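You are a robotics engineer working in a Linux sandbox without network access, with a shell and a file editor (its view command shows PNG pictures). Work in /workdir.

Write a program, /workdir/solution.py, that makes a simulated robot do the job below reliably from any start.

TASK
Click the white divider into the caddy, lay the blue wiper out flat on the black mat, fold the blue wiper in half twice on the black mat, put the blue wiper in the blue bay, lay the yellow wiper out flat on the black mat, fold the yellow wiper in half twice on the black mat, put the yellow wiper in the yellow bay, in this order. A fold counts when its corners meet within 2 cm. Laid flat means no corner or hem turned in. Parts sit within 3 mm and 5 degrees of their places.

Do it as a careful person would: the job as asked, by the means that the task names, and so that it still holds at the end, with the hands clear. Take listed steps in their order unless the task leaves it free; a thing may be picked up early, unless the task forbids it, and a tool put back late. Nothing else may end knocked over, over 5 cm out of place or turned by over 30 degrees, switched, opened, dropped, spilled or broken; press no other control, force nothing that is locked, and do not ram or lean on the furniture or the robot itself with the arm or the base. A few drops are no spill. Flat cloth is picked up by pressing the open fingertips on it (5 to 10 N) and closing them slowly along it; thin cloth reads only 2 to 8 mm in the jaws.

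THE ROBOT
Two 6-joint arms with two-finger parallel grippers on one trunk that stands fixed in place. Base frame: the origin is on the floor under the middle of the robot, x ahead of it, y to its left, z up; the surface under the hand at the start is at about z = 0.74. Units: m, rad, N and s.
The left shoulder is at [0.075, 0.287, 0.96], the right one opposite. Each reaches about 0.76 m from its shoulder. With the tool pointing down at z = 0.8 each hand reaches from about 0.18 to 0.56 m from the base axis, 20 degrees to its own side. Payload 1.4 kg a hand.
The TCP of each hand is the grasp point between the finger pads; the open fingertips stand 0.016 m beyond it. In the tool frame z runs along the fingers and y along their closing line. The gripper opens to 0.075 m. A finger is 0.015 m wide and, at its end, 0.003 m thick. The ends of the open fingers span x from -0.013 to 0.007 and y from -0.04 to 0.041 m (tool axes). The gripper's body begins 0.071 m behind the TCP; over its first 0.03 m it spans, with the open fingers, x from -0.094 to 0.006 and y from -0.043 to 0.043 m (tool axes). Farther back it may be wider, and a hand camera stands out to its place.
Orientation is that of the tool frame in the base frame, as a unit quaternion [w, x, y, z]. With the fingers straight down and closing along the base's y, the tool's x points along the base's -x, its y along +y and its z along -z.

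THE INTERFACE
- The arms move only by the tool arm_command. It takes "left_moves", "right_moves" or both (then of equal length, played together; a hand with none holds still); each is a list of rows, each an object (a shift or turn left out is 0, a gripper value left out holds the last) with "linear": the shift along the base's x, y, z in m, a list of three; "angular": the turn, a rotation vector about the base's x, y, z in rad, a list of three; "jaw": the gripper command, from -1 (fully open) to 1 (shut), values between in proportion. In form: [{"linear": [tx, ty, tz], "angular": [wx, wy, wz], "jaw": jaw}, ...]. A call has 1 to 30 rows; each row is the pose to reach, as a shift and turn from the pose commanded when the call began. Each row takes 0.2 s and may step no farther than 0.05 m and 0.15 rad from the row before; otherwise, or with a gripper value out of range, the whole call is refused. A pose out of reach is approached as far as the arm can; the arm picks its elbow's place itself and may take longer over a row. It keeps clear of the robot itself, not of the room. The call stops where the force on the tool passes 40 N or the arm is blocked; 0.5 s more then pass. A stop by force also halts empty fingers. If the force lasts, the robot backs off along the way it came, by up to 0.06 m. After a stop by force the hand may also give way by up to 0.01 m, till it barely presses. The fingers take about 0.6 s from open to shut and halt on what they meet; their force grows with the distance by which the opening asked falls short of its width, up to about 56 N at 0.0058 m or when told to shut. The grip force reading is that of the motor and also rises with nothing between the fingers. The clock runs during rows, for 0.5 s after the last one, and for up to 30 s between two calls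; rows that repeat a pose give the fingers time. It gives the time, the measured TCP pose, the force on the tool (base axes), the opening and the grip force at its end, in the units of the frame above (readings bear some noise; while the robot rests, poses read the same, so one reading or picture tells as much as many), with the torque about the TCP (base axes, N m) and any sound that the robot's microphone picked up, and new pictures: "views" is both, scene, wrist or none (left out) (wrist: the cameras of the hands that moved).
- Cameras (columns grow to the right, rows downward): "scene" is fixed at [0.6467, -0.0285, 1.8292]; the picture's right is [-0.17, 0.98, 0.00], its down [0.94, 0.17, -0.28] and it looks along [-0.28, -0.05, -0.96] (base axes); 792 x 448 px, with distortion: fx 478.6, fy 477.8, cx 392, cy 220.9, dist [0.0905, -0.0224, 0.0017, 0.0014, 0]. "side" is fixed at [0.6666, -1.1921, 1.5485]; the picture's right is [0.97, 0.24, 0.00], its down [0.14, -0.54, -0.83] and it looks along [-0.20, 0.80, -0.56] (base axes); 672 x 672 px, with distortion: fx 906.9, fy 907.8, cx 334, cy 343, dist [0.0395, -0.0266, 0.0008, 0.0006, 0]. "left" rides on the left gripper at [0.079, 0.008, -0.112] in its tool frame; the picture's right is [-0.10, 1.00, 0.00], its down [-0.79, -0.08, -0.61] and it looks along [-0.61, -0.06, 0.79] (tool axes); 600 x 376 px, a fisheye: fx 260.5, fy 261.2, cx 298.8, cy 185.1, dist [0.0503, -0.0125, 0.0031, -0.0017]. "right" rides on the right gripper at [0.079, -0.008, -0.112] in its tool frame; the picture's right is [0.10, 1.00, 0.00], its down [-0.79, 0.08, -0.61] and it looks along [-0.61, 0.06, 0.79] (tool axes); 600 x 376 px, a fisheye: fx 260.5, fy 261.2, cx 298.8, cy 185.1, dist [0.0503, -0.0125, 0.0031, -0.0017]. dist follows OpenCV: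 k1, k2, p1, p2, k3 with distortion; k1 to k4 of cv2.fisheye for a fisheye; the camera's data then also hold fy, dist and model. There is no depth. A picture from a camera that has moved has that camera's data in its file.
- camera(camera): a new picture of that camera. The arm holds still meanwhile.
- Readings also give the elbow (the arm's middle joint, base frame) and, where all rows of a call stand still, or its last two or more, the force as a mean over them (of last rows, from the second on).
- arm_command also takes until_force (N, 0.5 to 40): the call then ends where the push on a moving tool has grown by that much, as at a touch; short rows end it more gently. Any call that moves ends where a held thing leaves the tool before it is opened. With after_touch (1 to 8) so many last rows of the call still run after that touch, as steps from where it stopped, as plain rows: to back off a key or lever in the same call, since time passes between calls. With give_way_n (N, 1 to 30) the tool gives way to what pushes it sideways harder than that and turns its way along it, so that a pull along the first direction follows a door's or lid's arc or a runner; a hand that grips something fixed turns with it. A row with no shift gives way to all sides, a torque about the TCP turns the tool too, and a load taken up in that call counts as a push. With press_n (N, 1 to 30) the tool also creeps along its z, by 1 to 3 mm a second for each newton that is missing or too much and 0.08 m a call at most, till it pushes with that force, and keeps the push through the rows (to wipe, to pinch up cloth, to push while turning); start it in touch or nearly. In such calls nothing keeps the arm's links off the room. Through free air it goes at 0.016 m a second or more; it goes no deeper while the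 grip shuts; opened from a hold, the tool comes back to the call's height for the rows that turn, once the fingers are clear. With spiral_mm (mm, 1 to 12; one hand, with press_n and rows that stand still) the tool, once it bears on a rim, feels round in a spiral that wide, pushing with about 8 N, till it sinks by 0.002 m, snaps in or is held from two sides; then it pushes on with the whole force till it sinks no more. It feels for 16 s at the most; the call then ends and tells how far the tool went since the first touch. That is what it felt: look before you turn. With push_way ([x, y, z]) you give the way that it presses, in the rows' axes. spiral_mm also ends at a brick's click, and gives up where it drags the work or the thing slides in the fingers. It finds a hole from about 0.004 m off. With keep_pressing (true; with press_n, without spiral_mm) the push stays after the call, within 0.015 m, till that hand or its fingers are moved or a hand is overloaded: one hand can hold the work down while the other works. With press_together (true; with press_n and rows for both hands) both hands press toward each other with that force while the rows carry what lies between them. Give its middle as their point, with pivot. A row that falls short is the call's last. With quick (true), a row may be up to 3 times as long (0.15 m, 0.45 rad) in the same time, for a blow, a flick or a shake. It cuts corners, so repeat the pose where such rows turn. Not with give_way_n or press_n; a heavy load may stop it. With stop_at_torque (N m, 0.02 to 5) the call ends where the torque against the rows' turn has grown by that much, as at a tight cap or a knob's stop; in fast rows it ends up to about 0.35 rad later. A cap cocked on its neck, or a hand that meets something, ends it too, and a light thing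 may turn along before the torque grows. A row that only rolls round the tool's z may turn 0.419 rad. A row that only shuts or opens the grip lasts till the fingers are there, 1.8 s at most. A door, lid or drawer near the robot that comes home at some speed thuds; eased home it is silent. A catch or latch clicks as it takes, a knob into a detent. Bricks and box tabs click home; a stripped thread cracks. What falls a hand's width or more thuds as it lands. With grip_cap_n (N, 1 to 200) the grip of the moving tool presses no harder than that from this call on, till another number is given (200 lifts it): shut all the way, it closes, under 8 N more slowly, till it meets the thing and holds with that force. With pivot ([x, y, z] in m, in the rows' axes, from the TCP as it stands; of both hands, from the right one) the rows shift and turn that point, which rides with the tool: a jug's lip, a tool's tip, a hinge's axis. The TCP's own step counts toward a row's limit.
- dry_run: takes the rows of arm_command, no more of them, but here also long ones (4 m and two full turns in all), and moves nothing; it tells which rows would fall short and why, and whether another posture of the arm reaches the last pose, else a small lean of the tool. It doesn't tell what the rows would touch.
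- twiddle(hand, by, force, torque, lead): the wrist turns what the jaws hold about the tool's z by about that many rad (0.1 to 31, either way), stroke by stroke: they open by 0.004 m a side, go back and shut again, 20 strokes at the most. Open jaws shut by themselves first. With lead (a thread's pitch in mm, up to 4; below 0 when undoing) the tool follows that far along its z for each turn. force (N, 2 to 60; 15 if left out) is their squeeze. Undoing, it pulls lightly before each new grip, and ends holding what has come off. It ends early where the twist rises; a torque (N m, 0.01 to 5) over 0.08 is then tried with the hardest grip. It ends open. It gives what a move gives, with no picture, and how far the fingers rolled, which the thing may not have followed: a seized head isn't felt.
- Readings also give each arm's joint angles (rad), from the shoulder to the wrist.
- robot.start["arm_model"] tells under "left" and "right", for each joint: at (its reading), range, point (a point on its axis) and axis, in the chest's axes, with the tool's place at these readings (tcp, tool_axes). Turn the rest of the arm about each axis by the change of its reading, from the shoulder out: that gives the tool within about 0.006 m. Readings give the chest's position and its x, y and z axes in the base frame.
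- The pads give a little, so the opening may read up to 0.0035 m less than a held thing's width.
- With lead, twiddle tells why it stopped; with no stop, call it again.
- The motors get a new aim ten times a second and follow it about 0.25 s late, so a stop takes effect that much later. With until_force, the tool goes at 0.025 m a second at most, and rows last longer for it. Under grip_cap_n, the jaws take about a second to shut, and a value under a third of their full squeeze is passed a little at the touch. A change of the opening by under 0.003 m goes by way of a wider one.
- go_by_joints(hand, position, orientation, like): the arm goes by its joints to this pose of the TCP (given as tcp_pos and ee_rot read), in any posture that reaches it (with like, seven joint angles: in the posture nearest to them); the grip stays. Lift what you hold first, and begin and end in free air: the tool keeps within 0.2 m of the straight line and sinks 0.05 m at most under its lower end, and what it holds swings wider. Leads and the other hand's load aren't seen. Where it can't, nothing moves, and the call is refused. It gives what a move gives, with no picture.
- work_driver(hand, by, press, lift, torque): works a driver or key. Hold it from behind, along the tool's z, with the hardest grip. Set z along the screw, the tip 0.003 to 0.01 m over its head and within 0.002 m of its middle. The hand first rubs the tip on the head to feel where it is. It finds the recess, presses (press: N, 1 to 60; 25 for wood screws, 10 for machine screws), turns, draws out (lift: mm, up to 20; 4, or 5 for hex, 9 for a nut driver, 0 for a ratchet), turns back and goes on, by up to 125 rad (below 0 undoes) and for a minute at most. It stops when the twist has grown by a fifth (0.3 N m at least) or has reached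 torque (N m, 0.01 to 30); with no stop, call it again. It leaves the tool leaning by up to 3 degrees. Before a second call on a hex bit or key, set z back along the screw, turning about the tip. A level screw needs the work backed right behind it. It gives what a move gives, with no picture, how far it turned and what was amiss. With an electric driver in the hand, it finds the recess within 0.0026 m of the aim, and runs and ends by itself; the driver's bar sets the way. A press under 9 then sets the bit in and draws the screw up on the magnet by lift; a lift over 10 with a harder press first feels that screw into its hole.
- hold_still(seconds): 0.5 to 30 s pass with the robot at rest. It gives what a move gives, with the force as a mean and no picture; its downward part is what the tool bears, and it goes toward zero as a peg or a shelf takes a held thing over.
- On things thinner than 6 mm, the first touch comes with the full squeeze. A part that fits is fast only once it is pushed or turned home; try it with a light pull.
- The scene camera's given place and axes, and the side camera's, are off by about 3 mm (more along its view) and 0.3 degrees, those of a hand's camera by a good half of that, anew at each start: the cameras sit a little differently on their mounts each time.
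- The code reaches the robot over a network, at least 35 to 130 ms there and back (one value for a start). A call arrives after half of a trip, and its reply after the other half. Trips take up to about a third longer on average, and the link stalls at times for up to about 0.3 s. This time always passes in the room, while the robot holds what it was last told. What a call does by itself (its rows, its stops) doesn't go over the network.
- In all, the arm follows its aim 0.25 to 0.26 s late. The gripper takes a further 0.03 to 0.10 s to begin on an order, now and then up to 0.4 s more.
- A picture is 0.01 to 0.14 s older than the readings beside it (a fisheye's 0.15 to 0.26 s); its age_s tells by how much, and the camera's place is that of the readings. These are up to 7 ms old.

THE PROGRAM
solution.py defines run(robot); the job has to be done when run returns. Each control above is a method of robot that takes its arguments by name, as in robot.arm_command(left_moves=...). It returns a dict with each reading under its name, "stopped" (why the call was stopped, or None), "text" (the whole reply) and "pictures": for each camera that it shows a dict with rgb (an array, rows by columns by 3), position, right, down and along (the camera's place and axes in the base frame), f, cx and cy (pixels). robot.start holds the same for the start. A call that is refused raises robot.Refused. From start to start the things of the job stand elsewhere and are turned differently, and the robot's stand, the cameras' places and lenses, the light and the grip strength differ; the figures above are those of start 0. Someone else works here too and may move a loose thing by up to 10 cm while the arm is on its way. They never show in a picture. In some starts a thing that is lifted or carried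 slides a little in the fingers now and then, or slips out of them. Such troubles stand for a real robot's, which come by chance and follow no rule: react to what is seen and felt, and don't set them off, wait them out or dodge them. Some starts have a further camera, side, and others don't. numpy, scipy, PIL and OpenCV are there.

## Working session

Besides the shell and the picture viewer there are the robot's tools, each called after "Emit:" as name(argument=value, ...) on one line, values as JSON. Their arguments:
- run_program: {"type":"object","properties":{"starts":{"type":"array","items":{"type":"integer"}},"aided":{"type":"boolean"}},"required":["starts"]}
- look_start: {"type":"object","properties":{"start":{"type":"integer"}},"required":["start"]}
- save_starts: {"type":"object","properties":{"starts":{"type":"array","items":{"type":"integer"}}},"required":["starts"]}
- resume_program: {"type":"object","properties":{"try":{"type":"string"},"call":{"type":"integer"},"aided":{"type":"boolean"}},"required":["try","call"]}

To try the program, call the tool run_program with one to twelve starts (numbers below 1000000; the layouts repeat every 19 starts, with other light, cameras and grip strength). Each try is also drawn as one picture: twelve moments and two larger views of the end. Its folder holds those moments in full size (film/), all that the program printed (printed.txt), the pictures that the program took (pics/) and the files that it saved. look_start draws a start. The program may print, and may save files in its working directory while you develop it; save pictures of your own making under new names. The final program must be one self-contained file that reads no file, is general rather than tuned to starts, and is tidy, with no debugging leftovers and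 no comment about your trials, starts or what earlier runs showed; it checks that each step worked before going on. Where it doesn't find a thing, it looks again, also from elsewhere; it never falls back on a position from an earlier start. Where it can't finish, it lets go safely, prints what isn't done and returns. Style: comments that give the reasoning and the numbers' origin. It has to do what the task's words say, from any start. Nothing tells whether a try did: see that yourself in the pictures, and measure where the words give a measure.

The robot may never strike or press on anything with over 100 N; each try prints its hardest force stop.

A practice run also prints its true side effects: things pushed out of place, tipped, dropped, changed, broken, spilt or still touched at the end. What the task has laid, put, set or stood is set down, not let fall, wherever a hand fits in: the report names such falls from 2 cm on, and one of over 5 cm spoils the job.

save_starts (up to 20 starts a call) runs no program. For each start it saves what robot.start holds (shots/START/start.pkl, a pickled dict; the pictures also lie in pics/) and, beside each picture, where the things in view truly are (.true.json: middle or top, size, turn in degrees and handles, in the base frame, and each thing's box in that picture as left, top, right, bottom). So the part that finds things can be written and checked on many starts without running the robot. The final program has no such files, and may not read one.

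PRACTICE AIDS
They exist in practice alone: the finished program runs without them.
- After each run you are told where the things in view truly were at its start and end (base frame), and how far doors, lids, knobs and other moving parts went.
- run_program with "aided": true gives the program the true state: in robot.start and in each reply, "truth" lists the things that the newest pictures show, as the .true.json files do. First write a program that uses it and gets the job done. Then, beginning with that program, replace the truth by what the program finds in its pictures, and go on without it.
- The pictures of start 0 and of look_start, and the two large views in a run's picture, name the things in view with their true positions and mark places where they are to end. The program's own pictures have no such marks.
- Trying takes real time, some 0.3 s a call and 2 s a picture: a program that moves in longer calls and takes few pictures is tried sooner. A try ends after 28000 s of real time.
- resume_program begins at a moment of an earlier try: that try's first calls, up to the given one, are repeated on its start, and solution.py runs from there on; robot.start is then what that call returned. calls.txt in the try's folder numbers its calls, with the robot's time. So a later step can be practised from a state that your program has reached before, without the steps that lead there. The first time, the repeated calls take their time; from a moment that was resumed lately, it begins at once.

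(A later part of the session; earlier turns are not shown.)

```bash
cd /workdir; cat parts/10_geometry.py parts/20_landmarks.py parts/30_arms.py
```

```text
import itertools
import re

import cv2
import numpy as np
from scipy.ndimage import binary_fill_holes, gaussian_filter1d, maximum_filter1d
from scipy.spatial.transform import Rotation

# ----------------------------------------------------------------------------------------------
# Geometry and cameras. Lengths are in m; headings and tilts are in degrees.
# ----------------------------------------------------------------------------------------------

TABLE_Z = 0.74  # from the robot's description
UP = np.array([0.0, 0.0, 1.0])
norm = np.linalg.norm


class Trouble(Exception):
    """A step could not be done."""


def need(result, otherwise):
    """Pass a result on, or end the step where there is none."""
    if result is None or result is False or result is np.False_:
        raise Trouble(otherwise)
    return result


def listed(item):
    return item if isinstance(item, list) else [item]


def wrap(angle, period=360):
    return (angle + period / 2) % period - period / 2


def heading(v):
    return np.degrees(np.arctan2(v[1], v[0]))


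def toward(angle):
    return np.array([np.cos(np.radians(angle)), np.sin(np.radians(angle)), 0.0])


def spun(v, angle):
    return Rotation.from_euler("z", angle, degrees=True).apply(v)


def unit(v):
    return np.asarray(v, float) / (norm(v) + 1e-12)


def at(point, z):
    return np.array([point[0], point[1], z])


def mix(a, b, share):
    return a + (b - a) * share


def rectangle(middle, length, width, angle):
    """Corners, anticlockwise, of a level rectangle whose length lies along the heading."""
    u, v = toward(angle) * length / 2, toward(angle + 90) * width / 2
    return middle + np.array([-u - v, u - v, u + v, v - u])


def depth_inside(polygon, points):
    """How far each point lies inside a convex anticlockwise polygon (below 0: outside)."""
    a = np.asarray(polygon)[:, :2]
    along = np.roll(a, -1, axis=0) - a
    inward = np.column_stack([-along[:, 1], along[:, 0]]) / norm(along, axis=1)[:, None]
    return (np.asarray(points)[..., :2] @ inward.T - (a * inward).sum(1)).min(-1)


def project(cam, points):
    """Pixels of points in the base frame, by OpenCV's two lens models."""
    d = np.asarray(points, float) - cam["position"]
    x, y, z = d @ cam["right"], d @ cam["down"], d @ cam["along"]
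    k = cam.get("dist", np.zeros(5))
    if cam.get("model") == "fisheye":
        r = np.hypot(x, y) + 1e-12
        t = np.arctan2(r, z)
        t2 = t * t
        s = t * (1 + t2 * (k[0] + t2 * (k[1] + t2 * (k[2] + t2 * k[3])))) / r
        u, v = x * s, y * s
    else:
        a, b = x / z, y / z
        r2 = a * a + b * b
        s = 1 + r2 * (k[0] + r2 * (k[1] + r2 * k[4]))
        u = a * s + 2 * k[2] * a * b + k[3] * (r2 + 2 * a * a)
        v = b * s + k[2] * (r2 + 2 * b * b) + 2 * k[3] * a * b
    return np.stack([cam["f"] * u + cam["cx"], cam.get("fy", cam["f"]) * v + cam["cy"]], -1)


def sample(image, pixels):
    pixels = pixels.astype(np.float32)
    return cv2.remap(image, pixels[..., 0], pixels[..., 1], cv2.INTER_LINEAR)


def displaced(cam, error, pivot):
    """The camera turned by the rotation vector error[:3] about pivot and shifted by error[3:]."""
    turn = Rotation.from_rotvec(error[:3]).as_matrix()
    axes = {name: turn @ cam[name] for name in ("right", "down", "along")}
    return dict(cam, position=pivot + turn @ (cam["position"] - pivot) + error[3:], **axes)


class TopView:
    """A picture redrawn on a level plane: rows run along the base's x, columns along its y."""

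    def __init__(self, cam, low, high, z, pitch):
        self.low, self.z, self.pitch = np.asarray(low[:2], float), z, pitch
        self.points = self.grid(low, high, z, pitch)
        pixels = project(cam, self.points)
        self.rgb = sample(cam["rgb"].astype(np.float32), pixels)
        self.seen = sample(cam["clear"].astype(np.float32), pixels) > 0.99
        self.seen &= (self.points - cam["position"]) @ cam["along"] > 0

    @staticmethod
    def grid(low, high, z, pitch):
        x, y = np.meshgrid(np.arange(low[0], high[0], pitch), np.arange(low[1], high[1], pitch),
                           indexing="ij")
        return np.stack([x, y, np.full_like(x, z)], -1)

    def place(self, cells):
        """Base-frame points of OpenCV (column, row) cells."""
        xy = self.low + np.reshape(cells, (-1, 2))[:, ::-1] * self.pitch
        return np.column_stack([xy, np.full(len(xy), self.z)])

    def cell(self, points):
        return ((np.asarray(points)[..., :2] - self.low) / self.pitch)[..., ::-1]


# ----------------------------------------------------------------------------------------------
# Straight edges as landmarks. The hand is truly some degrees and millimetres from where it is
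# read, so its camera is located by the borders of the mat, the table top and the bay labels.
# ----------------------------------------------------------------------------------------------

# The bright side of an edge: the table round a dark thing, a label, or the table at its own rim.
GREEN_EDGE, LABEL_EDGE, TABLE_RIM = range(3)


def greenish(rgb, in_glare=0.02):
    """Where the table top shows. Ratios of channels stay the same in shade, but pale in glare."""
    log = np.log(rgb + 6)
    green = log[..., 1] - (log[..., 0] + log[..., 2]) / 2  # table about 0.2, grey things 0
    least = np.interp(rgb[..., 1], [130, 200], [0.08, in_glare])
    return (green > least) & (np.abs(log[..., 0] - log[..., 2] + 0.08) < 0.42)


def coloured(rgb):
    """Where something is strongly blue or yellow."""
    return np.abs(np.log((rgb[..., 0] + 6) / (rgb[..., 2] + 6))) > 0.55


def edge_points(polygon, bright_inside, kind, step):
    """Rows of (point, direction to the bright side, kind) round an anticlockwise polygon."""
    rows = []
    for a, b in zip(polygon, np.roll(polygon, -1, axis=0)):
        along = unit(b - a)
        bright = np.cross(UP, along) * (1 if bright_inside else -1)
        rows += [[*(a + along * s), *bright, kind]
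                 for s in np.arange(step, norm(b - a) - step / 2, step)]
    return np.array(rows)


def edge_layers(cam):
    """Brightness, is table green, is strongly coloured, is not hidden."""
    rgb = cv2.GaussianBlur(cam["rgb"].astype(np.float32), (0, 0), 0.7)
    soft = cv2.GaussianBlur(rgb, (0, 0), 1.0)
    return np.dstack([rgb.max(-1), greenish(soft), coloured(soft), cam["clear"]])


def match_edges(cam, edges, layers, reach):
    """Seek each edge point up to reach pixels across its edge: indices, pixels, normals."""
    points, bright = edges[:, :3], edges[:, 3:6]
    pixel = project(cam, points)
    along = project(cam, points + 0.001 * np.cross(bright, UP)) - pixel
    normal = along[:, ::-1] * [-1, 1] / (norm(along, axis=1)[:, None] + 1e-12)
    per_mm = ((project(cam, points + 0.001 * bright) - pixel) * normal).sum(1)
    normal *= np.sign(per_mm)[:, None]
    shown = ((pixel > 3) & (pixel < np.array(layers.shape[1::-1]) - 4)).all(1)
    ahead = (points - cam["position"]) @ cam["along"] > 0.02
    index = np.flatnonzero(shown & ahead & (np.abs(per_mm) > 0.1))
    if not len(index):
        return index, pixel[index], normal[index]
    steps = np.arange(-reach - 4, reach + 4.01, 0.5)
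    line = sample(layers, pixel[index, None] + steps[:, None] * normal[index, None])
    k = 7  # the two sides are read 3.5 pixels from the edge, outside the lens's blur
    steps, here, light, dark = steps[k:-k], line[:, k:-k], line[:, 2 * k:], line[:, :-2 * k]
    slope = line[:, k + 1:1 - k, 0] - line[:, k - 1:-1 - k, 0]
    good = (light[..., 3] > 0.99) & (dark[..., 3] > 0.99) & (dark[..., 1:3] < 0.5).all(-1)
    good &= light[..., 0] + 4 > 1.2 * (dark[..., 0] + 4)
    label = (light[..., 2] > 0.5) | (light[..., 0] > 200)  # coloured, or bleached by glare
    good &= np.where(edges[index, 6, None] == LABEL_EDGE, label, light[..., 1] > 0.5)
    good[:, 1:-1] &= (slope[:, 1:-1] >= slope[:, :-2]) & (slope[:, 1:-1] > slope[:, 2:])
    good[:, [0, -1]] = False
    score = good * slope / (here[..., 0] + 10) * np.exp(-0.5 * (steps / reach) ** 2)
    row = np.flatnonzero(score.max(1) > 0.03)
    peak, index = score.argmax(1)[row], index[row]
    a, b, c = (slope[row, peak + i] for i in (-1, 0, 1))
    offset = steps[peak] + 0.25 * (a - c) / (a - 2 * b + c - 1e-9)
    return index, pixel[index] + offset[:, None] * normal[index], normal[index]


def fit_edges(model, layers, guess, spread, reaches):
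    """Robustly fit x so that model(x), a camera and edges, matches, in an ever narrower search.

    spread is the covariance of the guess. Gives x, the information that the picture alone
    holds about x, and the indices of the edge points that fit within a pixel.
    """
    x, prior = guess.copy(), np.linalg.inv(spread)
    for reach in reaches:
        index, pixel, normal = match_edges(*model(x), layers, reach)
        if len(index) < 6:
            return guess, np.zeros_like(prior), index[:0]

        def miss(v):
            cam, edges = model(v)
            return ((project(cam, edges[index, :3]) - pixel) * normal).sum(1)

        now, step = miss(x), np.zeros(len(x))
        slope = np.column_stack([(miss(x + 1e-4 * e) - now) / 1e-4 for e in np.eye(len(x))])
        for scale in reach / np.array([2, 3, 5, 7, 7]):
            left = now + slope @ step
            weight = 1 / (1 + (left / scale) ** 2) / (2 * scale) ** 2
            information = slope.T @ (slope * weight[:, None])
            step -= np.linalg.solve(information + prior,
                                    slope.T @ (weight * left) + prior @ (x + step - guess))
        x = x + step
    return x, information, index[np.abs(miss(x)) < 1]


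# ----------------------------------------------------------------------------------------------
# The arms. A pose is (place of the fingertips, orientation of the tool).
# ----------------------------------------------------------------------------------------------

HANDS = ("left", "right")
SIDE = {"left": 1, "right": -1}
TIP = np.array([-0.003, 0.0, 0.016])  # middle of the fingers' ends, from the TCP, in tool axes
OPEN = 0.075
POINT_DOWN = Rotation.from_matrix(np.diag([-1.0, 1.0, -1.0]))
# Link lengths and joint ranges, read off robot.start["arm_model"].
SHOULDER_OUT, SHOULDER_Z, UPPER_ARM, FOREARM, WRIST_LINK = 0.02, 0.96, 0.264, 0.2522, 0.074
WRIST_FROM_TCP = np.array([-0.0442, 0.0, -0.1665])
MOST_TWIST = 104  # the wrist rolls by 118 degrees either way; leaning the tool uses up the rest
# The hand's camera hangs under a tool that leans outward: at this tilt it clears the table by 2 cm.
LOW_TILT = 38
CLEAR_OF_TRUNK = 0.215  # the least x for the middle of a hand's camera
TRAVEL_Z = TABLE_Z + 0.075  # the divider and a crumpled wiper stand up to 66 mm high


def tool(yaw, tilt=0.0, roll=0.0):
    """Fingers down and closing across the heading yaw.

    Their tips lean that way by tilt, and the wrist to the left of it by roll.
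    """
    return Rotation.from_euler("ZXY", [yaw, -roll, -tilt], degrees=True) * POINT_DOWN


def lean(turn, way, angle):
    """The orientation with the wrist swung toward the heading way."""
    return Rotation.from_rotvec(toward(way + 90) * np.radians(angle)) * turn


def tool_angles(turn):
    """The yaw, tilt and roll from which tool() makes this orientation."""
    yaw, roll, tilt = (turn * POINT_DOWN).as_euler("ZXY", degrees=True)
    return yaw, -tilt, -roll


def hands_apart(poses):
    """Whether two grippers keep clear, each taken as 6 cm balls round body, camera and wrist."""
    balls = np.array([(-0.055, 0, -0.09), (0, 0, -0.09), (0.06, 0, -0.115), WRIST_FROM_TCP])
    one, other = (tip + turn.apply(balls - TIP) for tip, turn in poses)
    return norm(one[:, None] - other, axis=-1).min() > 0.12


class Hand:
    """One arm's reach, and what its camera has shown about the error of its readings."""

    # The error (rotation vector, shift) is taken as offsets of the six joints, plus the scene
    # camera's own offset, plus a part that changes over a hand's width, plus the gears' play.
    JOINT_SPREAD = np.radians([1.5, 2.5, 3.5, 4.0, 1.5, 2.5]) ** 2
    FRAME_SPREAD = np.diag([0.006] * 3 + [0.006] * 3) ** 2
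    LOCAL_SPREAD = np.diag([0.005] * 3 + [0.002] * 3) ** 2
    PLAY_SPREAD = np.diag([0.003] * 3 + [0.0015] * 3) ** 2

    def __init__(self, name, start):
        self.name = name
        self.base = at(start["arm_model"][name]["point"][0], SHOULDER_Z)
        self.sightings, self.weights = [], []

    def posture(self, tip, turn):
        """Inverse kinematics: least room to a joint's end (rad), the joints' axes and places."""
        axes = turn.as_matrix()
        wrist = tip + axes @ (WRIST_FROM_TCP - TIP)
        out = unit(at(wrist - self.base, 0))
        across = np.array([-out[1], out[0], 0.0])
        pitch = np.arctan2(axes[:, 2] @ out, axes[2, 2]) % (2 * np.pi)
        shoulder = self.base + SHOULDER_OUT * out
        knuckle = wrist - WRIST_LINK * (np.sin(pitch) * out + np.cos(pitch) * UP)
        span = knuckle - shoulder
        cosine = (span @ span - UPPER_ARM ** 2 - FOREARM ** 2) / (2 * UPPER_ARM * FOREARM)
        bend = np.arccos(min(max(cosine, -1), 1))
        lift = np.arctan2(span @ out, span[2]) - np.arctan2(FOREARM * np.sin(bend),
                                                            UPPER_ARM + FOREARM * np.cos(bend))
        elbow = shoulder + UPPER_ARM * (np.sin(lift) * out + np.cos(lift) * UP)
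        swing = np.sin(pitch) * UP - np.cos(pitch) * out
        # The elbow reads 0.24 rad when straight; it is kept 0.3 rad short of that singularity.
        room = min(bend - 0.3, 2.814 - bend, 2.059 - lift, 1.535 + lift,
                   1.535 - abs(pitch - lift - bend - 0.24),
                   2.059 - np.arccos(min(max(-axes[:, 0] @ swing, -1), 1)))
        return (room, np.array([UP, across, across, across, swing, axes[:, 2]]),
                np.array([self.base, shoulder, elbow, knuckle, wrist, wrist]))

    def bearing(self, point):
        return heading(point - self.base)

    def least_tilt(self, tip, yaw, least=0):
        """The least tilt with which the fingertips reach a place, or None."""
        if self.bearing(tip) * SIDE[self.name] < -57:
            return None  # farther across, the forearm would meet the trunk
        if abs(yaw - self.bearing(tip)) > MOST_TWIST:
            return None
        most = min(80, LOW_TILT + 250 * max(tip[2] - TABLE_Z - 0.01, 0))
        error = self.error(tip, tool(yaw, least))
        read_tip, undo = tip - error[3:], Rotation.from_rotvec(-error[:3])
        for tilt in np.arange(min(least, most), most + 1, 2):
            if self.posture(read_tip, undo * tool(yaw, tilt))[0] > 0.13:
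                return tilt
        return None

    def pose(self, tip, yaw, least=0):
        tilt = self.least_tilt(tip, yaw, least)
        return tip, tool(yaw, max(least, LOW_TILT) if tilt is None else tilt)

    def leaning(self, tip, turn):
        """The pose with its fingertips leant outward just as far as the reach needs."""
        axis = toward(self.bearing(tip) - 90)
        for angle in np.radians(np.arange(0, 62, 2)):
            pose = tip, Rotation.from_rotvec(angle * axis) * turn
            if self.posture(*self.corrected(pose, -1))[0] > 0.13:
                break
        return pose

    def _features(self, tip, turn):
        _, axes, places = self.posture(tip, turn)
        jacobian = np.hstack([axes, np.cross(axes, tip - places)]).T
        return jacobian, np.concatenate([tip / 0.12, turn.as_matrix().ravel() / 1.2])

    def _kinship(self, a, b):
        near = np.exp(-0.5 * np.sum((a[1] - b[1]) ** 2))
        return (a[0] * self.JOINT_SPREAD) @ b[0].T + self.FRAME_SPREAD + near * self.LOCAL_SPREAD

    def error(self, tip, turn):
        """The expected error of the readings at a pose (Gaussian process regression)."""
        if not self.sightings:
            return np.zeros(6)
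        here = self._features(tip, turn)
        error = sum(self._kinship(here, s[0]) @ w for s, w in zip(self.sightings, self.weights))
        # The play stays as last seen so long as the hand has hardly moved.
        still = np.exp(-0.5 * np.sum((here[1] - self.sightings[-1][0][1]) ** 2) / 0.6 ** 2)
        return error + still * self.PLAY_SPREAD @ self.weights[-1]

    def learn(self, tip, turn, error, spread):
        self.sightings = self.sightings[-19:] + [(self._features(tip, turn), error, spread)]
        matrix = np.block([[self._kinship(a[0], b[0]) + (a is b) * (a[2] + self.PLAY_SPREAD)
                            for b in self.sightings] for a in self.sightings])
        errors = np.concatenate([s[1] for s in self.sightings])
        self.weights = np.linalg.solve(matrix, errors).reshape(-1, 6)

    def corrected(self, pose, sign):
        """From a read pose to the true one (sign 1), or back (sign -1)."""
        error = sign * self.error(*pose)
        return pose[0] + error[3:], Rotation.from_rotvec(error[:3]) * pose[1]


class Arms:
    """Moves the hands to true poses and gives pictures with true camera places."""

    def __init__(self, robot):
        self.robot, self.reply = robot, robot.start
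        self.hand = {name: Hand(name, robot.start) for name in HANDS}
        self.commanded = {name: self.read(name) for name in HANDS}
        self.landmarks = self.grey_patch = None
        self.tint = {}

    def read(self, name):
        w, x, y, z = self.reply[name + "_ee_rot"]
        turn = Rotation.from_quat([x, y, z, w])
        return self.reply[name + "_tcp_pos"] + turn.apply(TIP), turn

    def where(self, name):
        return self.hand[name].corrected(self.read(name), 1)

    def gap(self, name):
        return self.reply[name + "_finger_gap"]

    def squeeze(self, name):
        return self.reply[name + "_grasp_force"]

    def heard(self):
        return self.reply["text"].partition("heard:")[2].partition("\n")[0]

    def push(self, name):
        """How hard the hand bears on what is under it."""
        return self.reply.get(name + "_mean force", self.reply[name + "_force"])[2]

    def play(self, rows, views=None, **options):
        """Play each hand's rows of (fingertips, orientation, opening), given as they are read.

        Tells whether all of them were reached.
        """
        if "press_n" in options:
            options["push_way"] = [0, 0, -1]  # along leaning fingers it would skid
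        while all(rows.values()):
            call = dict(options)
            for name in rows:
                tip, turn = self.commanded[name]
                moves = call[name + "_moves"] = []
                for to, to_turn, gap in rows[name][:30]:
                    shift = to - to_turn.apply(TIP) - tip + turn.apply(TIP)
                    moves.append({"linear": shift.tolist(),
                                  "angular": (to_turn * turn.inv()).as_rotvec().tolist()})
                    if gap is not None:
                        moves[-1]["jaw"] = float(np.clip(1 - 2 * gap / OPEN, -1, 1))
                    self.commanded[name] = to, to_turn
                if views and len(rows[name]) <= 30:
                    call["views"] = views
            self.reply = self.robot.arm_command(**call)
            text = self.reply["text"]
            short = bool(self.reply["stopped"]) or "out of reach" in text
            if short or "press_n" in options:
                self.settle(rows)
            # Cloth that only settles in the jaws stops a call too; the caller checks its grip.
            stirred = re.search(r"stopped in row (\d+).*left the tool", text)
            if short and not stirred:
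                return False
            rows = {name: r[int(stirred[1]) if stirred else 30:] for name, r in rows.items()}
            if stirred and all(rows.values()):  # the arm was behind its rows when it stopped
                bridge = self.rows_through({name: r[0][:2] for name, r in rows.items()}, 0.2, None)
                rows = {name: bridge[name][:-1] + rows[name] for name in rows}
        return True

    def rows_through(self, ways, speed, gap):
        rows, last = {name: [] for name in ways}, dict(self.commanded)
        gaps = gap if isinstance(gap, dict) else dict.fromkeys(ways, gap)
        for stage in zip(*map(listed, ways.values())):
            goal = dict(zip(ways, stage))
            shift = {name: goal[name][0] - last[name][0] for name in ways}
            swing = {name: (goal[name][1] * last[name][1].inv()).as_rotvec() for name in ways}
            # A row lasts 0.2 s and may turn 0.15 rad.
            count = max(int(max(norm(shift[name]) / (0.2 * speed), norm(swing[name]) / 0.12))
                        for name in ways) + 1
            for name, share in itertools.product(ways, np.arange(1, count + 1) / count):
                rows[name].append((last[name][0] + share * shift[name],
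                                   Rotation.from_rotvec(share * swing[name]) * last[name][1],
                                   gaps[name]))
            last = goal
        return rows

    def move(self, ways, **options):
        """Move hands together through true poses: ways holds a pose or a list for each hand."""
        return self.glide({name: [self.hand[name].corrected(pose, -1) for pose in listed(way)]
                           for name, way in ways.items()}, **options)

    def glide(self, ways, speed=0.15, gap=None, rest=0, **options):
        """The same for poses as they are read; rest rows at the end let the arm catch up."""
        rows = self.rows_through(ways, speed, gap)
        if options.get("views"):
            rest = max(rest, 3)  # the arm and the picture are each a quarter of a second late
        return self.play({name: r + r[-1:] * rest for name, r in rows.items()}, **options)

    def travel(self, goals, **options):
        """Go to poses in arcs round the shoulders, high enough to pass over everything."""
        ways = {}
        for name, (goal, goal_turn) in goals.items():
            hand, ends = self.hand[name], (self.where(name), (goal, goal_turn))
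            floor = TRAVEL_Z if norm((goal - ends[0][0])[:2]) > 0.03 else 0
            ends = np.array([(hand.bearing(tip), norm((tip - hand.base)[:2]), max(tip[2], floor),
                              *tool_angles(turn)) for tip, turn in ends])
            ends[:, 3] = ends[:, 0] + np.clip(wrap(ends[:, 3] - ends[:, 0]), -MOST_TWIST, MOST_TWIST)
            ways[name] = [hand.leaning(at(hand.base + radius * toward(bearing), z), tool(*turn))
                          for bearing, radius, z, *turn in np.linspace(*ends, 5)]
            ways[name].append((goal, goal_turn))
        done = self.move(ways, speed=0.22, rest=1, **options)
        self.settle(goals)
        return done

    def untangle(self, name, tip, turn):
        """Let the robot find its own way to a pose, where a straight one has failed."""
        try:
            self.reply = self.robot.go_by_joints(hand=name, position=(tip - turn.apply(TIP)).tolist(),
                                                 orientation=np.roll(turn.as_quat(), 1).tolist())
        except self.robot.Refused as refusal:
            print(f"The {name} arm finds no way: {refusal}")
        self.settle([name])

    def stay(self, names, gaps, **options):
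        """Hold the pose for one row for each opening in gaps (None leaves the fingers be)."""
        return self.play({name: [(*self.commanded[name], gap) for gap in gaps] for name in names},
                         **options)

    def rise(self, names, height, **options):
        """Lift straight up, leaning the tool only where the reach needs it."""
        poses = {name: self.where(name) for name in names}
        done = self.move({name: self.hand[name].leaning(tip + height * UP, turn)
                          for name, (tip, turn) in poses.items()}, **options)
        self.settle(names)
        return done

    def settle(self, names):
        """In free air the arm rests where it is told: this sheds what pressing left unknown."""
        self.commanded.update({name: self.read(name) for name in names})

    def picture(self, camera):
        """The picture that came with the last move, or a new one, without its colour cast."""
        cam = self.reply["pictures"].pop(camera, None)
        cam = dict(cam or self.robot.camera(camera=camera)["pictures"][camera])
        cam["clear"] = np.ones(cam["rgb"].shape[:2], bool)
        if camera in HANDS:
            cam["clear"] = clear_of_gripper(cam, *self.read(camera), self.gap(camera))
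        if camera not in self.tint and self.grey_patch is not None:
            seen = sample(cam["rgb"] * cam["clear"][..., None], project(cam, self.grey_patch))
            grey = seen[(seen.min(-1) > 25) & (seen.min(-1) > 0.7 * seen.max(-1))]
            if len(grey) > 400:
                self.tint[camera] = np.float32(grey.mean() / grey.mean(0))
        cam["rgb"] = cam["rgb"] * self.tint.get(camera, np.ones(3, np.float32))
        return cam

    def look(self, name, landmarks=None):
        """A picture of the hand's camera at its true place; the hand learns from it."""
        cam, hand, (tip, turn) = self.picture(name), self.hand[name], self.read(name)
        guess = hand.error(tip, turn)
        edges = (landmarks or self.landmarks)(displaced(cam, guess, tip)["position"])

        def model(x):
            # The table's rim is known to 2 mm only. Taken as exact, the narrow strip between it
            # and the mat would set the scale, and put the hand's height off by a centimetre.
            shifted = edges.copy()
            shifted[:, :3] += x[6] * edges[:, 3:6] * (edges[:, 6:] == TABLE_RIM)
            return displaced(cam, x[:6], tip), shifted

        # Unseen, the hand may be 6 degrees (30 pixels) off; later, a degree or two.
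        angle, shift, reaches = 0.06, 0.012, (30, 20, 10, 5, 3, 3)
        if len(hand.sightings) > 1:
            angle, shift, reaches = 0.015, 0.006, (12, 7, 4, 3)
        x, information, fitted = fit_edges(model, edge_layers(cam), np.append(guess, 0),
                                           np.diag([angle] * 3 + [shift] * 3 + [0.002]) ** 2,
                                           reaches)
        if len(fitted) >= 35:
            # Neighbouring edge points err alike, so they count half.
            known = information / 2 + np.diag(np.power([0.1] * 3 + [0.01] * 3 + [0.002], -2))
            hand.learn(tip, turn, x[:6], np.linalg.inv(known)[:6, :6])
        cam["located"] = len(fitted) >= 100
        error = x[:6] if cam["located"] else hand.error(tip, turn)
        cam["hand"] = tip + error[3:], Rotation.from_rotvec(error[:3]) * turn
        return displaced(cam, error, tip)


def clear_of_gripper(cam, tip, turn, gap):
    """The pixels of a hand's camera that lie inside its image circle and beside the gripper."""
    g = gap / 2
    # Hulls, in tool axes, that just cover a finger and the gripper's body in the picture.
    finger = np.array([(0.004, g - 0.001, 0.018), (0.004, g + 0.005, 0.018),
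                       (0.008, g + 0.013, -0.03), (0.012, g + 0.021, -0.068),
                       (0.004, g + 0.02, -0.082), (-0.055, g - 0.002, -0.068),
                       (0.008, g - 0.001, -0.068)])
    body = [(0.008, s * y, z) for s in (1, -1)
            for y, z in ((0.044, -0.071), (0, -0.071), (0.04, -0.095), (0.03, -0.125))]
    clear = np.zeros(cam["rgb"].shape[:2], np.uint8)
    cv2.circle(clear, (round(cam["cx"]), round(cam["cy"])), clear.shape[1] // 2 - 2, 1, -1)
    for solid in (finger, finger * [1, -1, 1], body):
        pixels = project(cam, tip + turn.apply(solid - TIP))
        cv2.fillConvexPoly(clear, cv2.convexHull(pixels.astype(np.int32)), 0)
    return clear > 0
```

```bash
cd /workdir; cat parts/40_bench.py parts/50_divider.py
```

```text
# ----------------------------------------------------------------------------------------------
# The rigid things on the bench. Their sizes were measured on the parts themselves.
# ----------------------------------------------------------------------------------------------

MAT_SIZE, MAT_Z = (0.43, 0.40), TABLE_Z + 0.003
CADDY_SIZE, CADDY_FLOOR_Z, CADDY_RIM_Z = (0.374, 0.184), TABLE_Z + 0.004, TABLE_Z + 0.036
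LABEL_SIZE, LABEL_Z = (0.15, 0.15), TABLE_Z + 0.007  # one on each bay's floor
BAYS = {"blue": -0.096, "yellow": 0.096}  # from the caddy's middle along its length
BENCH_LOW, BENCH_HIGH = (0.1, -0.85), (1.0, 0.8)  # a little more than the two arms can reach
PARKED = {name: (np.array([0.11, 0.57 * SIDE[name], 0.93]), tool(65 * SIDE[name]))
          for name in HANDS}  # beside the robot, where no arm hides the bench


def seek(view, score, angles):
    """Place, heading and value of the best match of a pattern of rectangles.

    score(mean) gives the pattern's value at each cell, where mean(image, size, ahead, aside)
    is the image's mean over a rectangle that lies so far from the cell in the pattern's axes.
    """
    def mean(image, size, ahead=0.0, aside=0.0):
        cells = int(np.hypot(abs(ahead) + size[0] / 2, abs(aside) + size[1] / 2) / view.pitch) + 1
        x, y = np.mgrid[-cells:cells + 1, -cells:cells + 1] * view.pitch
        c, s, _ = toward(angle)
        inside = np.minimum(size[0] / 2 - np.abs(c * x + s * y - ahead),
                            size[1] / 2 - np.abs(c * y - s * x - aside))
        kernel = np.clip(inside / view.pitch + 0.5, 0, 1)
        return cv2.filter2D(image.astype(np.float32), -1, kernel / kernel.sum())

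    best = (None, None, -np.inf)
    for angle in angles:
        value = score(mean)
        cell = np.unravel_index(value.argmax(), value.shape)
        if value[cell] > best[2]:
            best = (view.points[cell], float(angle), float(value[cell]))
    return best


def morph(mask, operation, cells):
    disc = cv2.getStructuringElement(cv2.MORPH_ELLIPSE, (2 * cells + 1,) * 2)
    return cv2.morphologyEx(mask.astype(np.uint8), operation, disc) > 0


def fit_level(cam, edges, middle, reaches=(6, 4, 3, 2)):
    """How far edges must be shifted and turned about middle to fit, and how many then do."""
    def model(x):
        return displaced(cam, -np.array([0, 0, x[2], x[0], x[1], 0]), middle + at(x, 0)), edges

    x, _, fitted = fit_edges(model, edge_layers(cam), np.zeros(3),
                             np.diag([0.02, 0.02, 0.1]) ** 2, reaches)
    return at(x, 0), np.degrees(x[2]), fitted


class Bench:
    """Where the table top, the mat and the caddy are."""

    def __init__(self, cam):
        view = TopView(cam, BENCH_LOW, BENCH_HIGH, MAT_Z, 0.005)
        green = morph(greenish(view.rgb, 0.06) & view.seen, cv2.MORPH_OPEN, 2)
        if green.sum() * view.pitch ** 2 < 0.1:
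            raise Trouble("the table top is not in view")
        dark = (view.rgb.max(-1) < 0.65 * np.median(view.rgb[green, 1])) & view.seen
        dark = np.where(coloured(view.rgb), 0.7, dark)  # a wiper may be lying on it
        rim = np.add(MAT_SIZE, 0.1)
        middle, angle, _ = seek(view, lambda mean: mean(dark, MAT_SIZE) + 2 * mean(green, rim)
                                - 2 * mean(green, MAT_SIZE), range(-90, 90, 3))
        shift, turn, fitted = fit_level(cam, self._mat_edges(middle, angle), middle)
        if len(fitted) < 80:  # of about 200 points round the mat
            raise Trouble("the mat is not in view")
        self.mat, self.mat_angle = middle + shift, angle + turn
        self.mat_outline = rectangle(self.mat, *MAT_SIZE, self.mat_angle)
        self.table, table_edges = self._table(cam, view.points, green)
        self.fixed_edges = np.vstack([self._mat_edges(self.mat, self.mat_angle), *table_edges])
        self.caddy = self.caddy_angle = None
        self.empty_bays = list(BAYS)

    @staticmethod
    def _mat_edges(middle, angle):
        return edge_points(rectangle(middle, *MAT_SIZE, angle), False, GREEN_EDGE, 0.008)

    @staticmethod
    def _table(cam, points, green):
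        """The outline of the table that the robot faces, and those of its sides that show."""
        spans = [values[counts > 0.25 * counts.max()][[0, -1]] for values, counts in
                 ((points[:, 0, 0], green.sum(1)), (points[0, :, 1], green.sum(0)))]
        outline = rectangle(at(np.mean(spans, 1), TABLE_Z), *np.ptp(spans, axis=1), 0)
        edges, sides = edge_points(outline, True, TABLE_RIM, 0.015), []
        for quarter in range(4):
            side = edges[edges[:, 3:6] @ toward(90 * quarter) > 0.9]
            pivot = side[:, :3].mean(0)
            shift, turn, fitted = fit_level(cam, side, pivot)
            spin = Rotation.from_euler("z", turn, degrees=True)
            side[:, :3] = pivot + shift + spin.apply(side[:, :3] - pivot)
            if len(fitted) >= 20:
                sides.append(side[fitted.min():fitted.max() + 1])
        return outline, sides

    def caddy_edges(self, middle, angle, eye):
        """The caddy's outline and its labels' borders, so far as the walls let eye see them."""
        middle = at(middle, LABEL_Z)
        walls = edge_points(rectangle(middle, *CADDY_SIZE, angle), False, GREEN_EDGE, 0.008)
        from_outside = ((eye - walls[:, :3]) * walls[:, 3:6]).sum(1) > 0
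        walls[:, 2] = np.where(from_outside, TABLE_Z, CADDY_RIM_Z)
        bare = [middle + BAYS[colour] * toward(angle) for colour in self.empty_bays]
        labels = np.reshape([edge_points(rectangle(label, *LABEL_SIZE, angle), True, LABEL_EDGE, 0.005)
                             for label in bare], (-1, walls.shape[1]))
        at_rim = mix(labels[:, :3], eye, (CADDY_RIM_Z - LABEL_Z) / (eye[2] - LABEL_Z))
        in_sight = depth_inside(rectangle(middle, *CADDY_SIZE, angle), at_rim) > 0.007
        return np.vstack([walls, labels[in_sight]])

    def find_caddy(self, cam):
        """The caddy is a frame of dark walls round two labels; it heads to the yellow one."""
        view = TopView(cam, BENCH_LOW, BENCH_HIGH, mix(TABLE_Z, CADDY_RIM_Z, 0.5), 0.005)
        light = np.log(view.rgb.max(-1) + 20)
        light[~view.seen] = np.median(light[view.seen])
        length, width = CADDY_SIZE

        def frame(mean):
            def wall(size, ahead, aside):
                inner, on, outer = (mean(light, size, ahead + d * np.sign(ahead),
                                         aside + d * np.sign(aside)) for d in (-0.04, -0.004, 0.02))
                return np.clip(np.minimum(inner, outer) - on, 0, 0.5)
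            return sum(wall((0.008, 0.12), s * length / 2, 0) + wall((0.3, 0.008), 0, s * width / 2)
                       for s in (1, -1)) / 2

        middle, angle, value = seek(view, frame, range(-90, 90, 3))
        if value < 0.6:  # four plain walls give 1
            raise Trouble("the caddy is not in view")
        middle = at(middle, CADDY_FLOOR_Z)
        warmth = (view.rgb[..., 0] - view.rgb[..., 2]) * np.sign((view.points - middle)
                                                                 @ toward(angle))
        if warmth[depth_inside(rectangle(middle, *CADDY_SIZE, angle), view.points) > 0].sum() < 0:
            angle = wrap(angle + 180)
        shift, turn, _ = fit_level(cam, self.caddy_edges(middle, angle, cam["position"]), middle)
        self.caddy, self.caddy_angle = middle + shift, angle + turn

    def caddy_outline(self):
        return rectangle(self.caddy, *CADDY_SIZE, self.caddy_angle)

    def bay(self, colour):
        return self.caddy + toward(self.caddy_angle) * BAYS[colour]

    def ground(self, point):
        if depth_inside(self.caddy_outline(), point) > 0:
            return LABEL_Z
        return MAT_Z if depth_inside(self.mat_outline, point) > 0 else TABLE_Z

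    def caddy_landmarks(self, eye):
        return self.caddy_edges(self.caddy, self.caddy_angle, eye)

    def landmarks(self, eye):
        return np.vstack([self.fixed_edges, self.caddy_landmarks(eye)])


class Workplace:
    """The arms together with what they know of the bench."""

    def __init__(self, robot):
        self.arms = Arms(robot)
        self.bench = Bench(self.overview())
        self.arms.grey_patch = TopView.grid(self.bench.mat - 0.14, self.bench.mat + 0.14, MAT_Z,
                                            0.005)
        cam = self.overview()  # now without its colour cast
        self.bench = Bench(cam)
        self.bench.find_caddy(cam)
        self.arms.landmarks = self.bench.landmarks

    def park(self, names=HANDS, views=None):
        away = {name: PARKED[name] for name in names
                if norm(self.arms.where(name)[0] - PARKED[name][0]) > 0.05}
        if away and not self.arms.travel(away, views=views):
            for name, pose in away.items():
                if not self.arms.travel({name: pose}):
                    self.arms.untangle(name, *pose)

    def overview(self):
        self.park(views="scene")
        return self.arms.picture("scene")

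    def viewpoints(self, name):
        """Pictures in which to seek a thing: the scene camera's, then a hand's from high up."""
        yield self.overview()
        for yaw in (0, -45 * SIDE[name], 30 * SIDE[name]):
            tip = at(self.arms.hand[name].base + 0.3 * toward(yaw), TABLE_Z + 0.2)
            self.arms.travel({name: (tip, tool(yaw))}, gap=OPEN, views="wrist")
            yield self.arms.look(name)


# ----------------------------------------------------------------------------------------------
# The divider: a 3 mm plate on two feet, with a grip bar on the middle of its upper edge.
# ----------------------------------------------------------------------------------------------

PLATE_HEIGHT, BAR_HEIGHT, FOOT_OFFSET = 0.054, 0.062, 0.055


def whiteness(rgb):
    """Higher on the divider, even in the hand's shadow, than on the table or the mat."""
    red, green, blue = np.moveaxis(np.log(rgb + 15), -1, 0)
    return green + 2 * np.minimum(red - green, 0.05) - 2 * np.maximum(np.abs(red - blue) - 0.3, 0)


def find_bar(cam, bench, ruled_out=()):
    """The top of the standing divider's 80 by 14 mm bar and its heading, or None."""
    def streak(view):
        white = whiteness(view.rgb)
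        free = morph(view.seen, cv2.MORPH_ERODE, round(0.012 / view.pitch))
        free &= ~morph(coloured(view.rgb), cv2.MORPH_DILATE, round(0.006 / view.pitch))
        free &= depth_inside(bench.table, view.points) > 0.04
        free &= depth_inside(bench.caddy_outline(), view.points) < 0  # its lettering would match
        for place in ruled_out:
            free &= norm(view.points - place, axis=-1) > 0.04

        def score(mean):
            sides = [mean(white, (0.018, 0.003), ahead, 0.004 * side)
                     - mean(white, (0.018, 0.005), ahead, 0.012 * side)
                     for ahead in (-0.029, -0.01, 0.01, 0.029) for side in (1, -1)]
            ends = [sum(mean(white, (0.01, 0.003), 0.033 * end, 0.004 * side)
                        - mean(white, (0.008, 0.003), 0.044 * end, 0.005 * side)
                        for side in (1, -1)) / 2 for end in (1, -1)]
            return free * np.maximum(sides + 2 * ends, 0).prod(0) ** (1 / 12)
        return score

    view = TopView(cam, BENCH_LOW, BENCH_HIGH, TABLE_Z + BAR_HEIGHT - 0.001, 0.003)
    top, angle, _ = seek(view, streak(view), range(-90, 90, 9))
    view = TopView(cam, top - 0.07, top + 0.07, top[2], 0.001)
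    top, angle, contrast = seek(view, streak(view), angle + np.arange(-7, 7.1))
    print("TEST bar", top, angle, contrast)
    return (top, angle) if contrast > 0.2 else None


def find_plate(cam, middle, angle, reach=0.012, least=0.27):
    """The middle of the divider's lower edge and its heading, from a guess at both, or None.

    The rear foot lies straight under the hand's camera, out of the hand's shadow. It tells the
    place along the plate; the plate's upper edge above it tells the place across, and the turn.
    """
    foot = middle - toward(angle) * FOOT_OFFSET
    low, high = (TopView(cam, foot - reach - 0.025, foot + reach + 0.025, foot[2] + z, 0.0004)
                 for z in (0.002, PLATE_HEIGHT))
    white, light = whiteness(low.rgb), np.log(high.rgb[..., 0] + 15)

    def score(mean):
        lugs = [mean(white, (0.004, 0.005), 0.0055 * end, 0.009 * side)
                - mean(white, (0.004, 0.005), 0.0105 * end, 0.009 * side)
                for end in (1, -1) for side in (1, -1)]
        ridge = [mean(light, (0.016, 0.003), ahead) - mean(light, (0.016, 0.002), ahead, aside)
                 for ahead in (-0.008, 0.008) for aside in (-0.003, 0.003)]
        near = norm((low.points - foot)[..., :2], axis=-1) < reach
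        return near * np.maximum(lugs + ridge, 0).prod(0) ** (1 / 8)

    foot, angle, contrast = seek(low, score, angle + np.arange(-6, 6.1, 1))
    print("TEST plate", (at(foot + toward(angle) * FOOT_OFFSET, middle[2]) - middle) * 1e3, angle, contrast)
    return (at(foot + toward(angle) * FOOT_OFFSET, middle[2]), angle) if contrast > least else None


class DividerStep:
    """The right hand stands the divider between the ribs in the middle of the caddy's sides."""

    GRIP_DEPTH = 0.028  # the pads still cover the 16 mm bar after it has slid by a centimetre
    CARRY_HEIGHT = 0.056  # 20 mm over the caddy's rim
    GAP = 0.036

    def __init__(self, work):
        self.work, self.arms, self.bench = work, work.arms, work.bench
        self.hand = work.arms.hand["right"]
        self.ruled_out = []
        self.in_hand = self.level = None
        self.clicked = False

    def run(self):
        for _ in range(6):
            try:
                self.pick_up(*self.locate())
                self.seat()
                self.let_go()
                if not self.clicked:
                    self.check()
                return
            except Trouble as trouble:
                print(f"Divider: {trouble}; starting over.")
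                self.put_aside()
        raise Trouble("the divider is not clicked in")

    def locate(self):
        """The middle of the divider's foot and its heading, as seen from close above."""
        self.bench.find_caddy(self.work.overview())
        for cam in self.work.viewpoints("right"):
            found = find_bar(cam, self.bench, self.ruled_out)
            if found:
                break
        top, angle = need(found, "it is nowhere to be seen standing")
        bearing = self.hand.bearing(top)
        found = at(top, self.bench.ground(top)), bearing + wrap(angle - bearing, 180)
        self.ruled_out = self.ruled_out[-1:] + [top]
        for height in (0.05, 0.012):
            over = self.hand.pose(found[0] + (BAR_HEIGHT + height) * UP, found[1])
            need(self.arms.travel({"right": over}, gap=self.GAP, views="wrist"), "out of reach")
            found = need(find_plate(self.arms.look("right"), *found, 0.018), "it is not there")
        self.ruled_out = []
        return found

    def pick_up(self, foot, angle):
        arms, grip = self.arms, foot + (BAR_HEIGHT - self.GRIP_DEPTH) * UP
        turn = self.hand.pose(grip + self.CARRY_HEIGHT * UP, angle)[1]
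        need(arms.move({"right": (grip, turn)}, speed=0.05, rest=1), "the hand was blocked")
        arms.stay(["right"], [0.025, 0.016, 0, 0, 0], views="wrist")
        need(0.01 < arms.gap("right") < 0.017, "the fingers missed its bar")
        cam = arms.look("right")
        foot, angle = find_plate(cam, foot, angle) or (foot, angle)
        tip, turn = cam["hand"]
        self.in_hand = turn.inv().apply(foot - tip)
        self.level = tool(0, tool_angles(turn)[1])
        arms.move({"right": (tip + self.CARRY_HEIGHT * UP, turn)}, speed=0.08, views="wrist")
        self.see_held(arms.look("right"))

    def held_foot(self, pose=None):
        tip, turn = pose or self.arms.where("right")
        return tip + turn.apply(self.in_hand)

    def pose_for(self, foot, angle):
        turn = Rotation.from_euler("z", angle, degrees=True) * self.level
        return foot - turn.apply(self.in_hand), turn

    def see_held(self, cam):
        """Where the held divider's foot is. Askew by 5 degrees, it would show 4 mm aside."""
        need(self.arms.gap("right") > 0.01, "it slipped out")
        held, angle = self.held_foot(cam["hand"]), tool_angles(cam["hand"][1])[0]
        foot, _ = need(find_plate(cam, held, angle, least=0.15), "it has slid in the fingers")
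        slid = (foot - held) @ toward(angle)  # the pads leave it no play across
        need(abs(slid) < 0.005, "it has slid in the fingers")
        return held + slid * toward(angle)

    def seat(self):
        """Line it up by the caddy's own edges, feel for both slots, and press it home."""
        arms, bench = self.arms, self.bench
        goal = at(bench.caddy, CADDY_RIM_Z + 0.014)
        angle = max((wrap(bench.caddy_angle + s) for s in (90, -90)),
                    key=lambda a: self.hand.posture(*self.pose_for(goal, a))[0] - a / 1000)
        high = self.pose_for(at(goal, TABLE_Z + self.CARRY_HEIGHT), angle)
        for _ in range(3):
            need(arms.move({"right": high}, speed=0.1, views="wrist"), "the way was blocked")
            for looks_left in range(5, -1, -1):
                cam = arms.look("right", bench.caddy_landmarks)
                need(cam["located"], "the caddy is not where it was")
                miss = goal - self.see_held(cam)
                if norm(miss[:2]) < 0.001 or not looks_left:
                    break
                tip, turn = arms.commanded["right"]
                arms.glide({"right": (tip + miss, high[1] * cam["hand"][1].inv() * turn)},
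                           views="wrist")
            if self.press_home():
                return
        raise Trouble("it does not go into the slots")

    def press_home(self):
        arms, heard = self.arms, ""
        for rows, options in ((7, dict(press_n=4)), (10, dict(press_n=15, spiral_mm=5))):
            arms.stay(["right"], [None] * rows, **options)
            heard += arms.heard()
        if self.held_foot()[2] > CADDY_FLOOR_Z + 0.012 and not heard:
            return False  # still on the rim, where a harder push would only skew it
        arms.stay(["right"], [None] * 8, press_n=20)
        print("TEST depth", self.held_foot()[2] - CADDY_FLOOR_Z, heard, arms.heard())
        self.clicked = "snap" in heard + arms.heard()
        return self.clicked or self.held_foot()[2] < CADDY_FLOOR_Z + 0.001

    def let_go(self):
        """Take the push off first, or the hand would drop as its fingers open."""
        tip, turn = self.arms.commanded["right"]
        self.arms.play({"right": [(tip + 0.003 * UP, turn, gap)
                                  for gap in (None, None, 0.02, 0.04, 0.04)]})
        self.arms.rise(["right"], 0.045, speed=0.08, views="wrist")
        self.in_hand = None

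    def check(self):
        """Where it went down without a click to be heard, the hand's camera has to tell."""
        cam = self.arms.look("right", self.bench.caddy_landmarks)
        angle = tool_angles(self.arms.where("right")[1])[0]
        foot, angle = need(find_plate(cam, self.bench.caddy, angle, least=0.15),
                           "it is not in its slots")
        need(norm(foot - self.bench.caddy) < 0.005
             and abs(wrap(angle - self.bench.caddy_angle - 90, 180)) < 5, "it sits askew")

    def put_aside(self):
        """Stand a divider that is still in the hand on the mat, where nothing is in its way."""
        arms = self.arms
        if self.in_hand is not None and arms.gap("right") > 0.01:
            spot = at(mix(self.bench.mat, self.hand.base, 0.2), MAT_Z)
            arms.rise(["right"], TABLE_Z + 0.08 - self.held_foot()[2], speed=0.08, rest=1)
            arms.move({"right": [self.pose_for(spot + z * UP, 0) for z in (0.08, 0.025)]},
                      speed=0.08)
            arms.stay(["right"], [None] * 15, press_n=5)  # this also rights it in the fingers
        if arms.gap("right") < 0.02:
            self.let_go()
```

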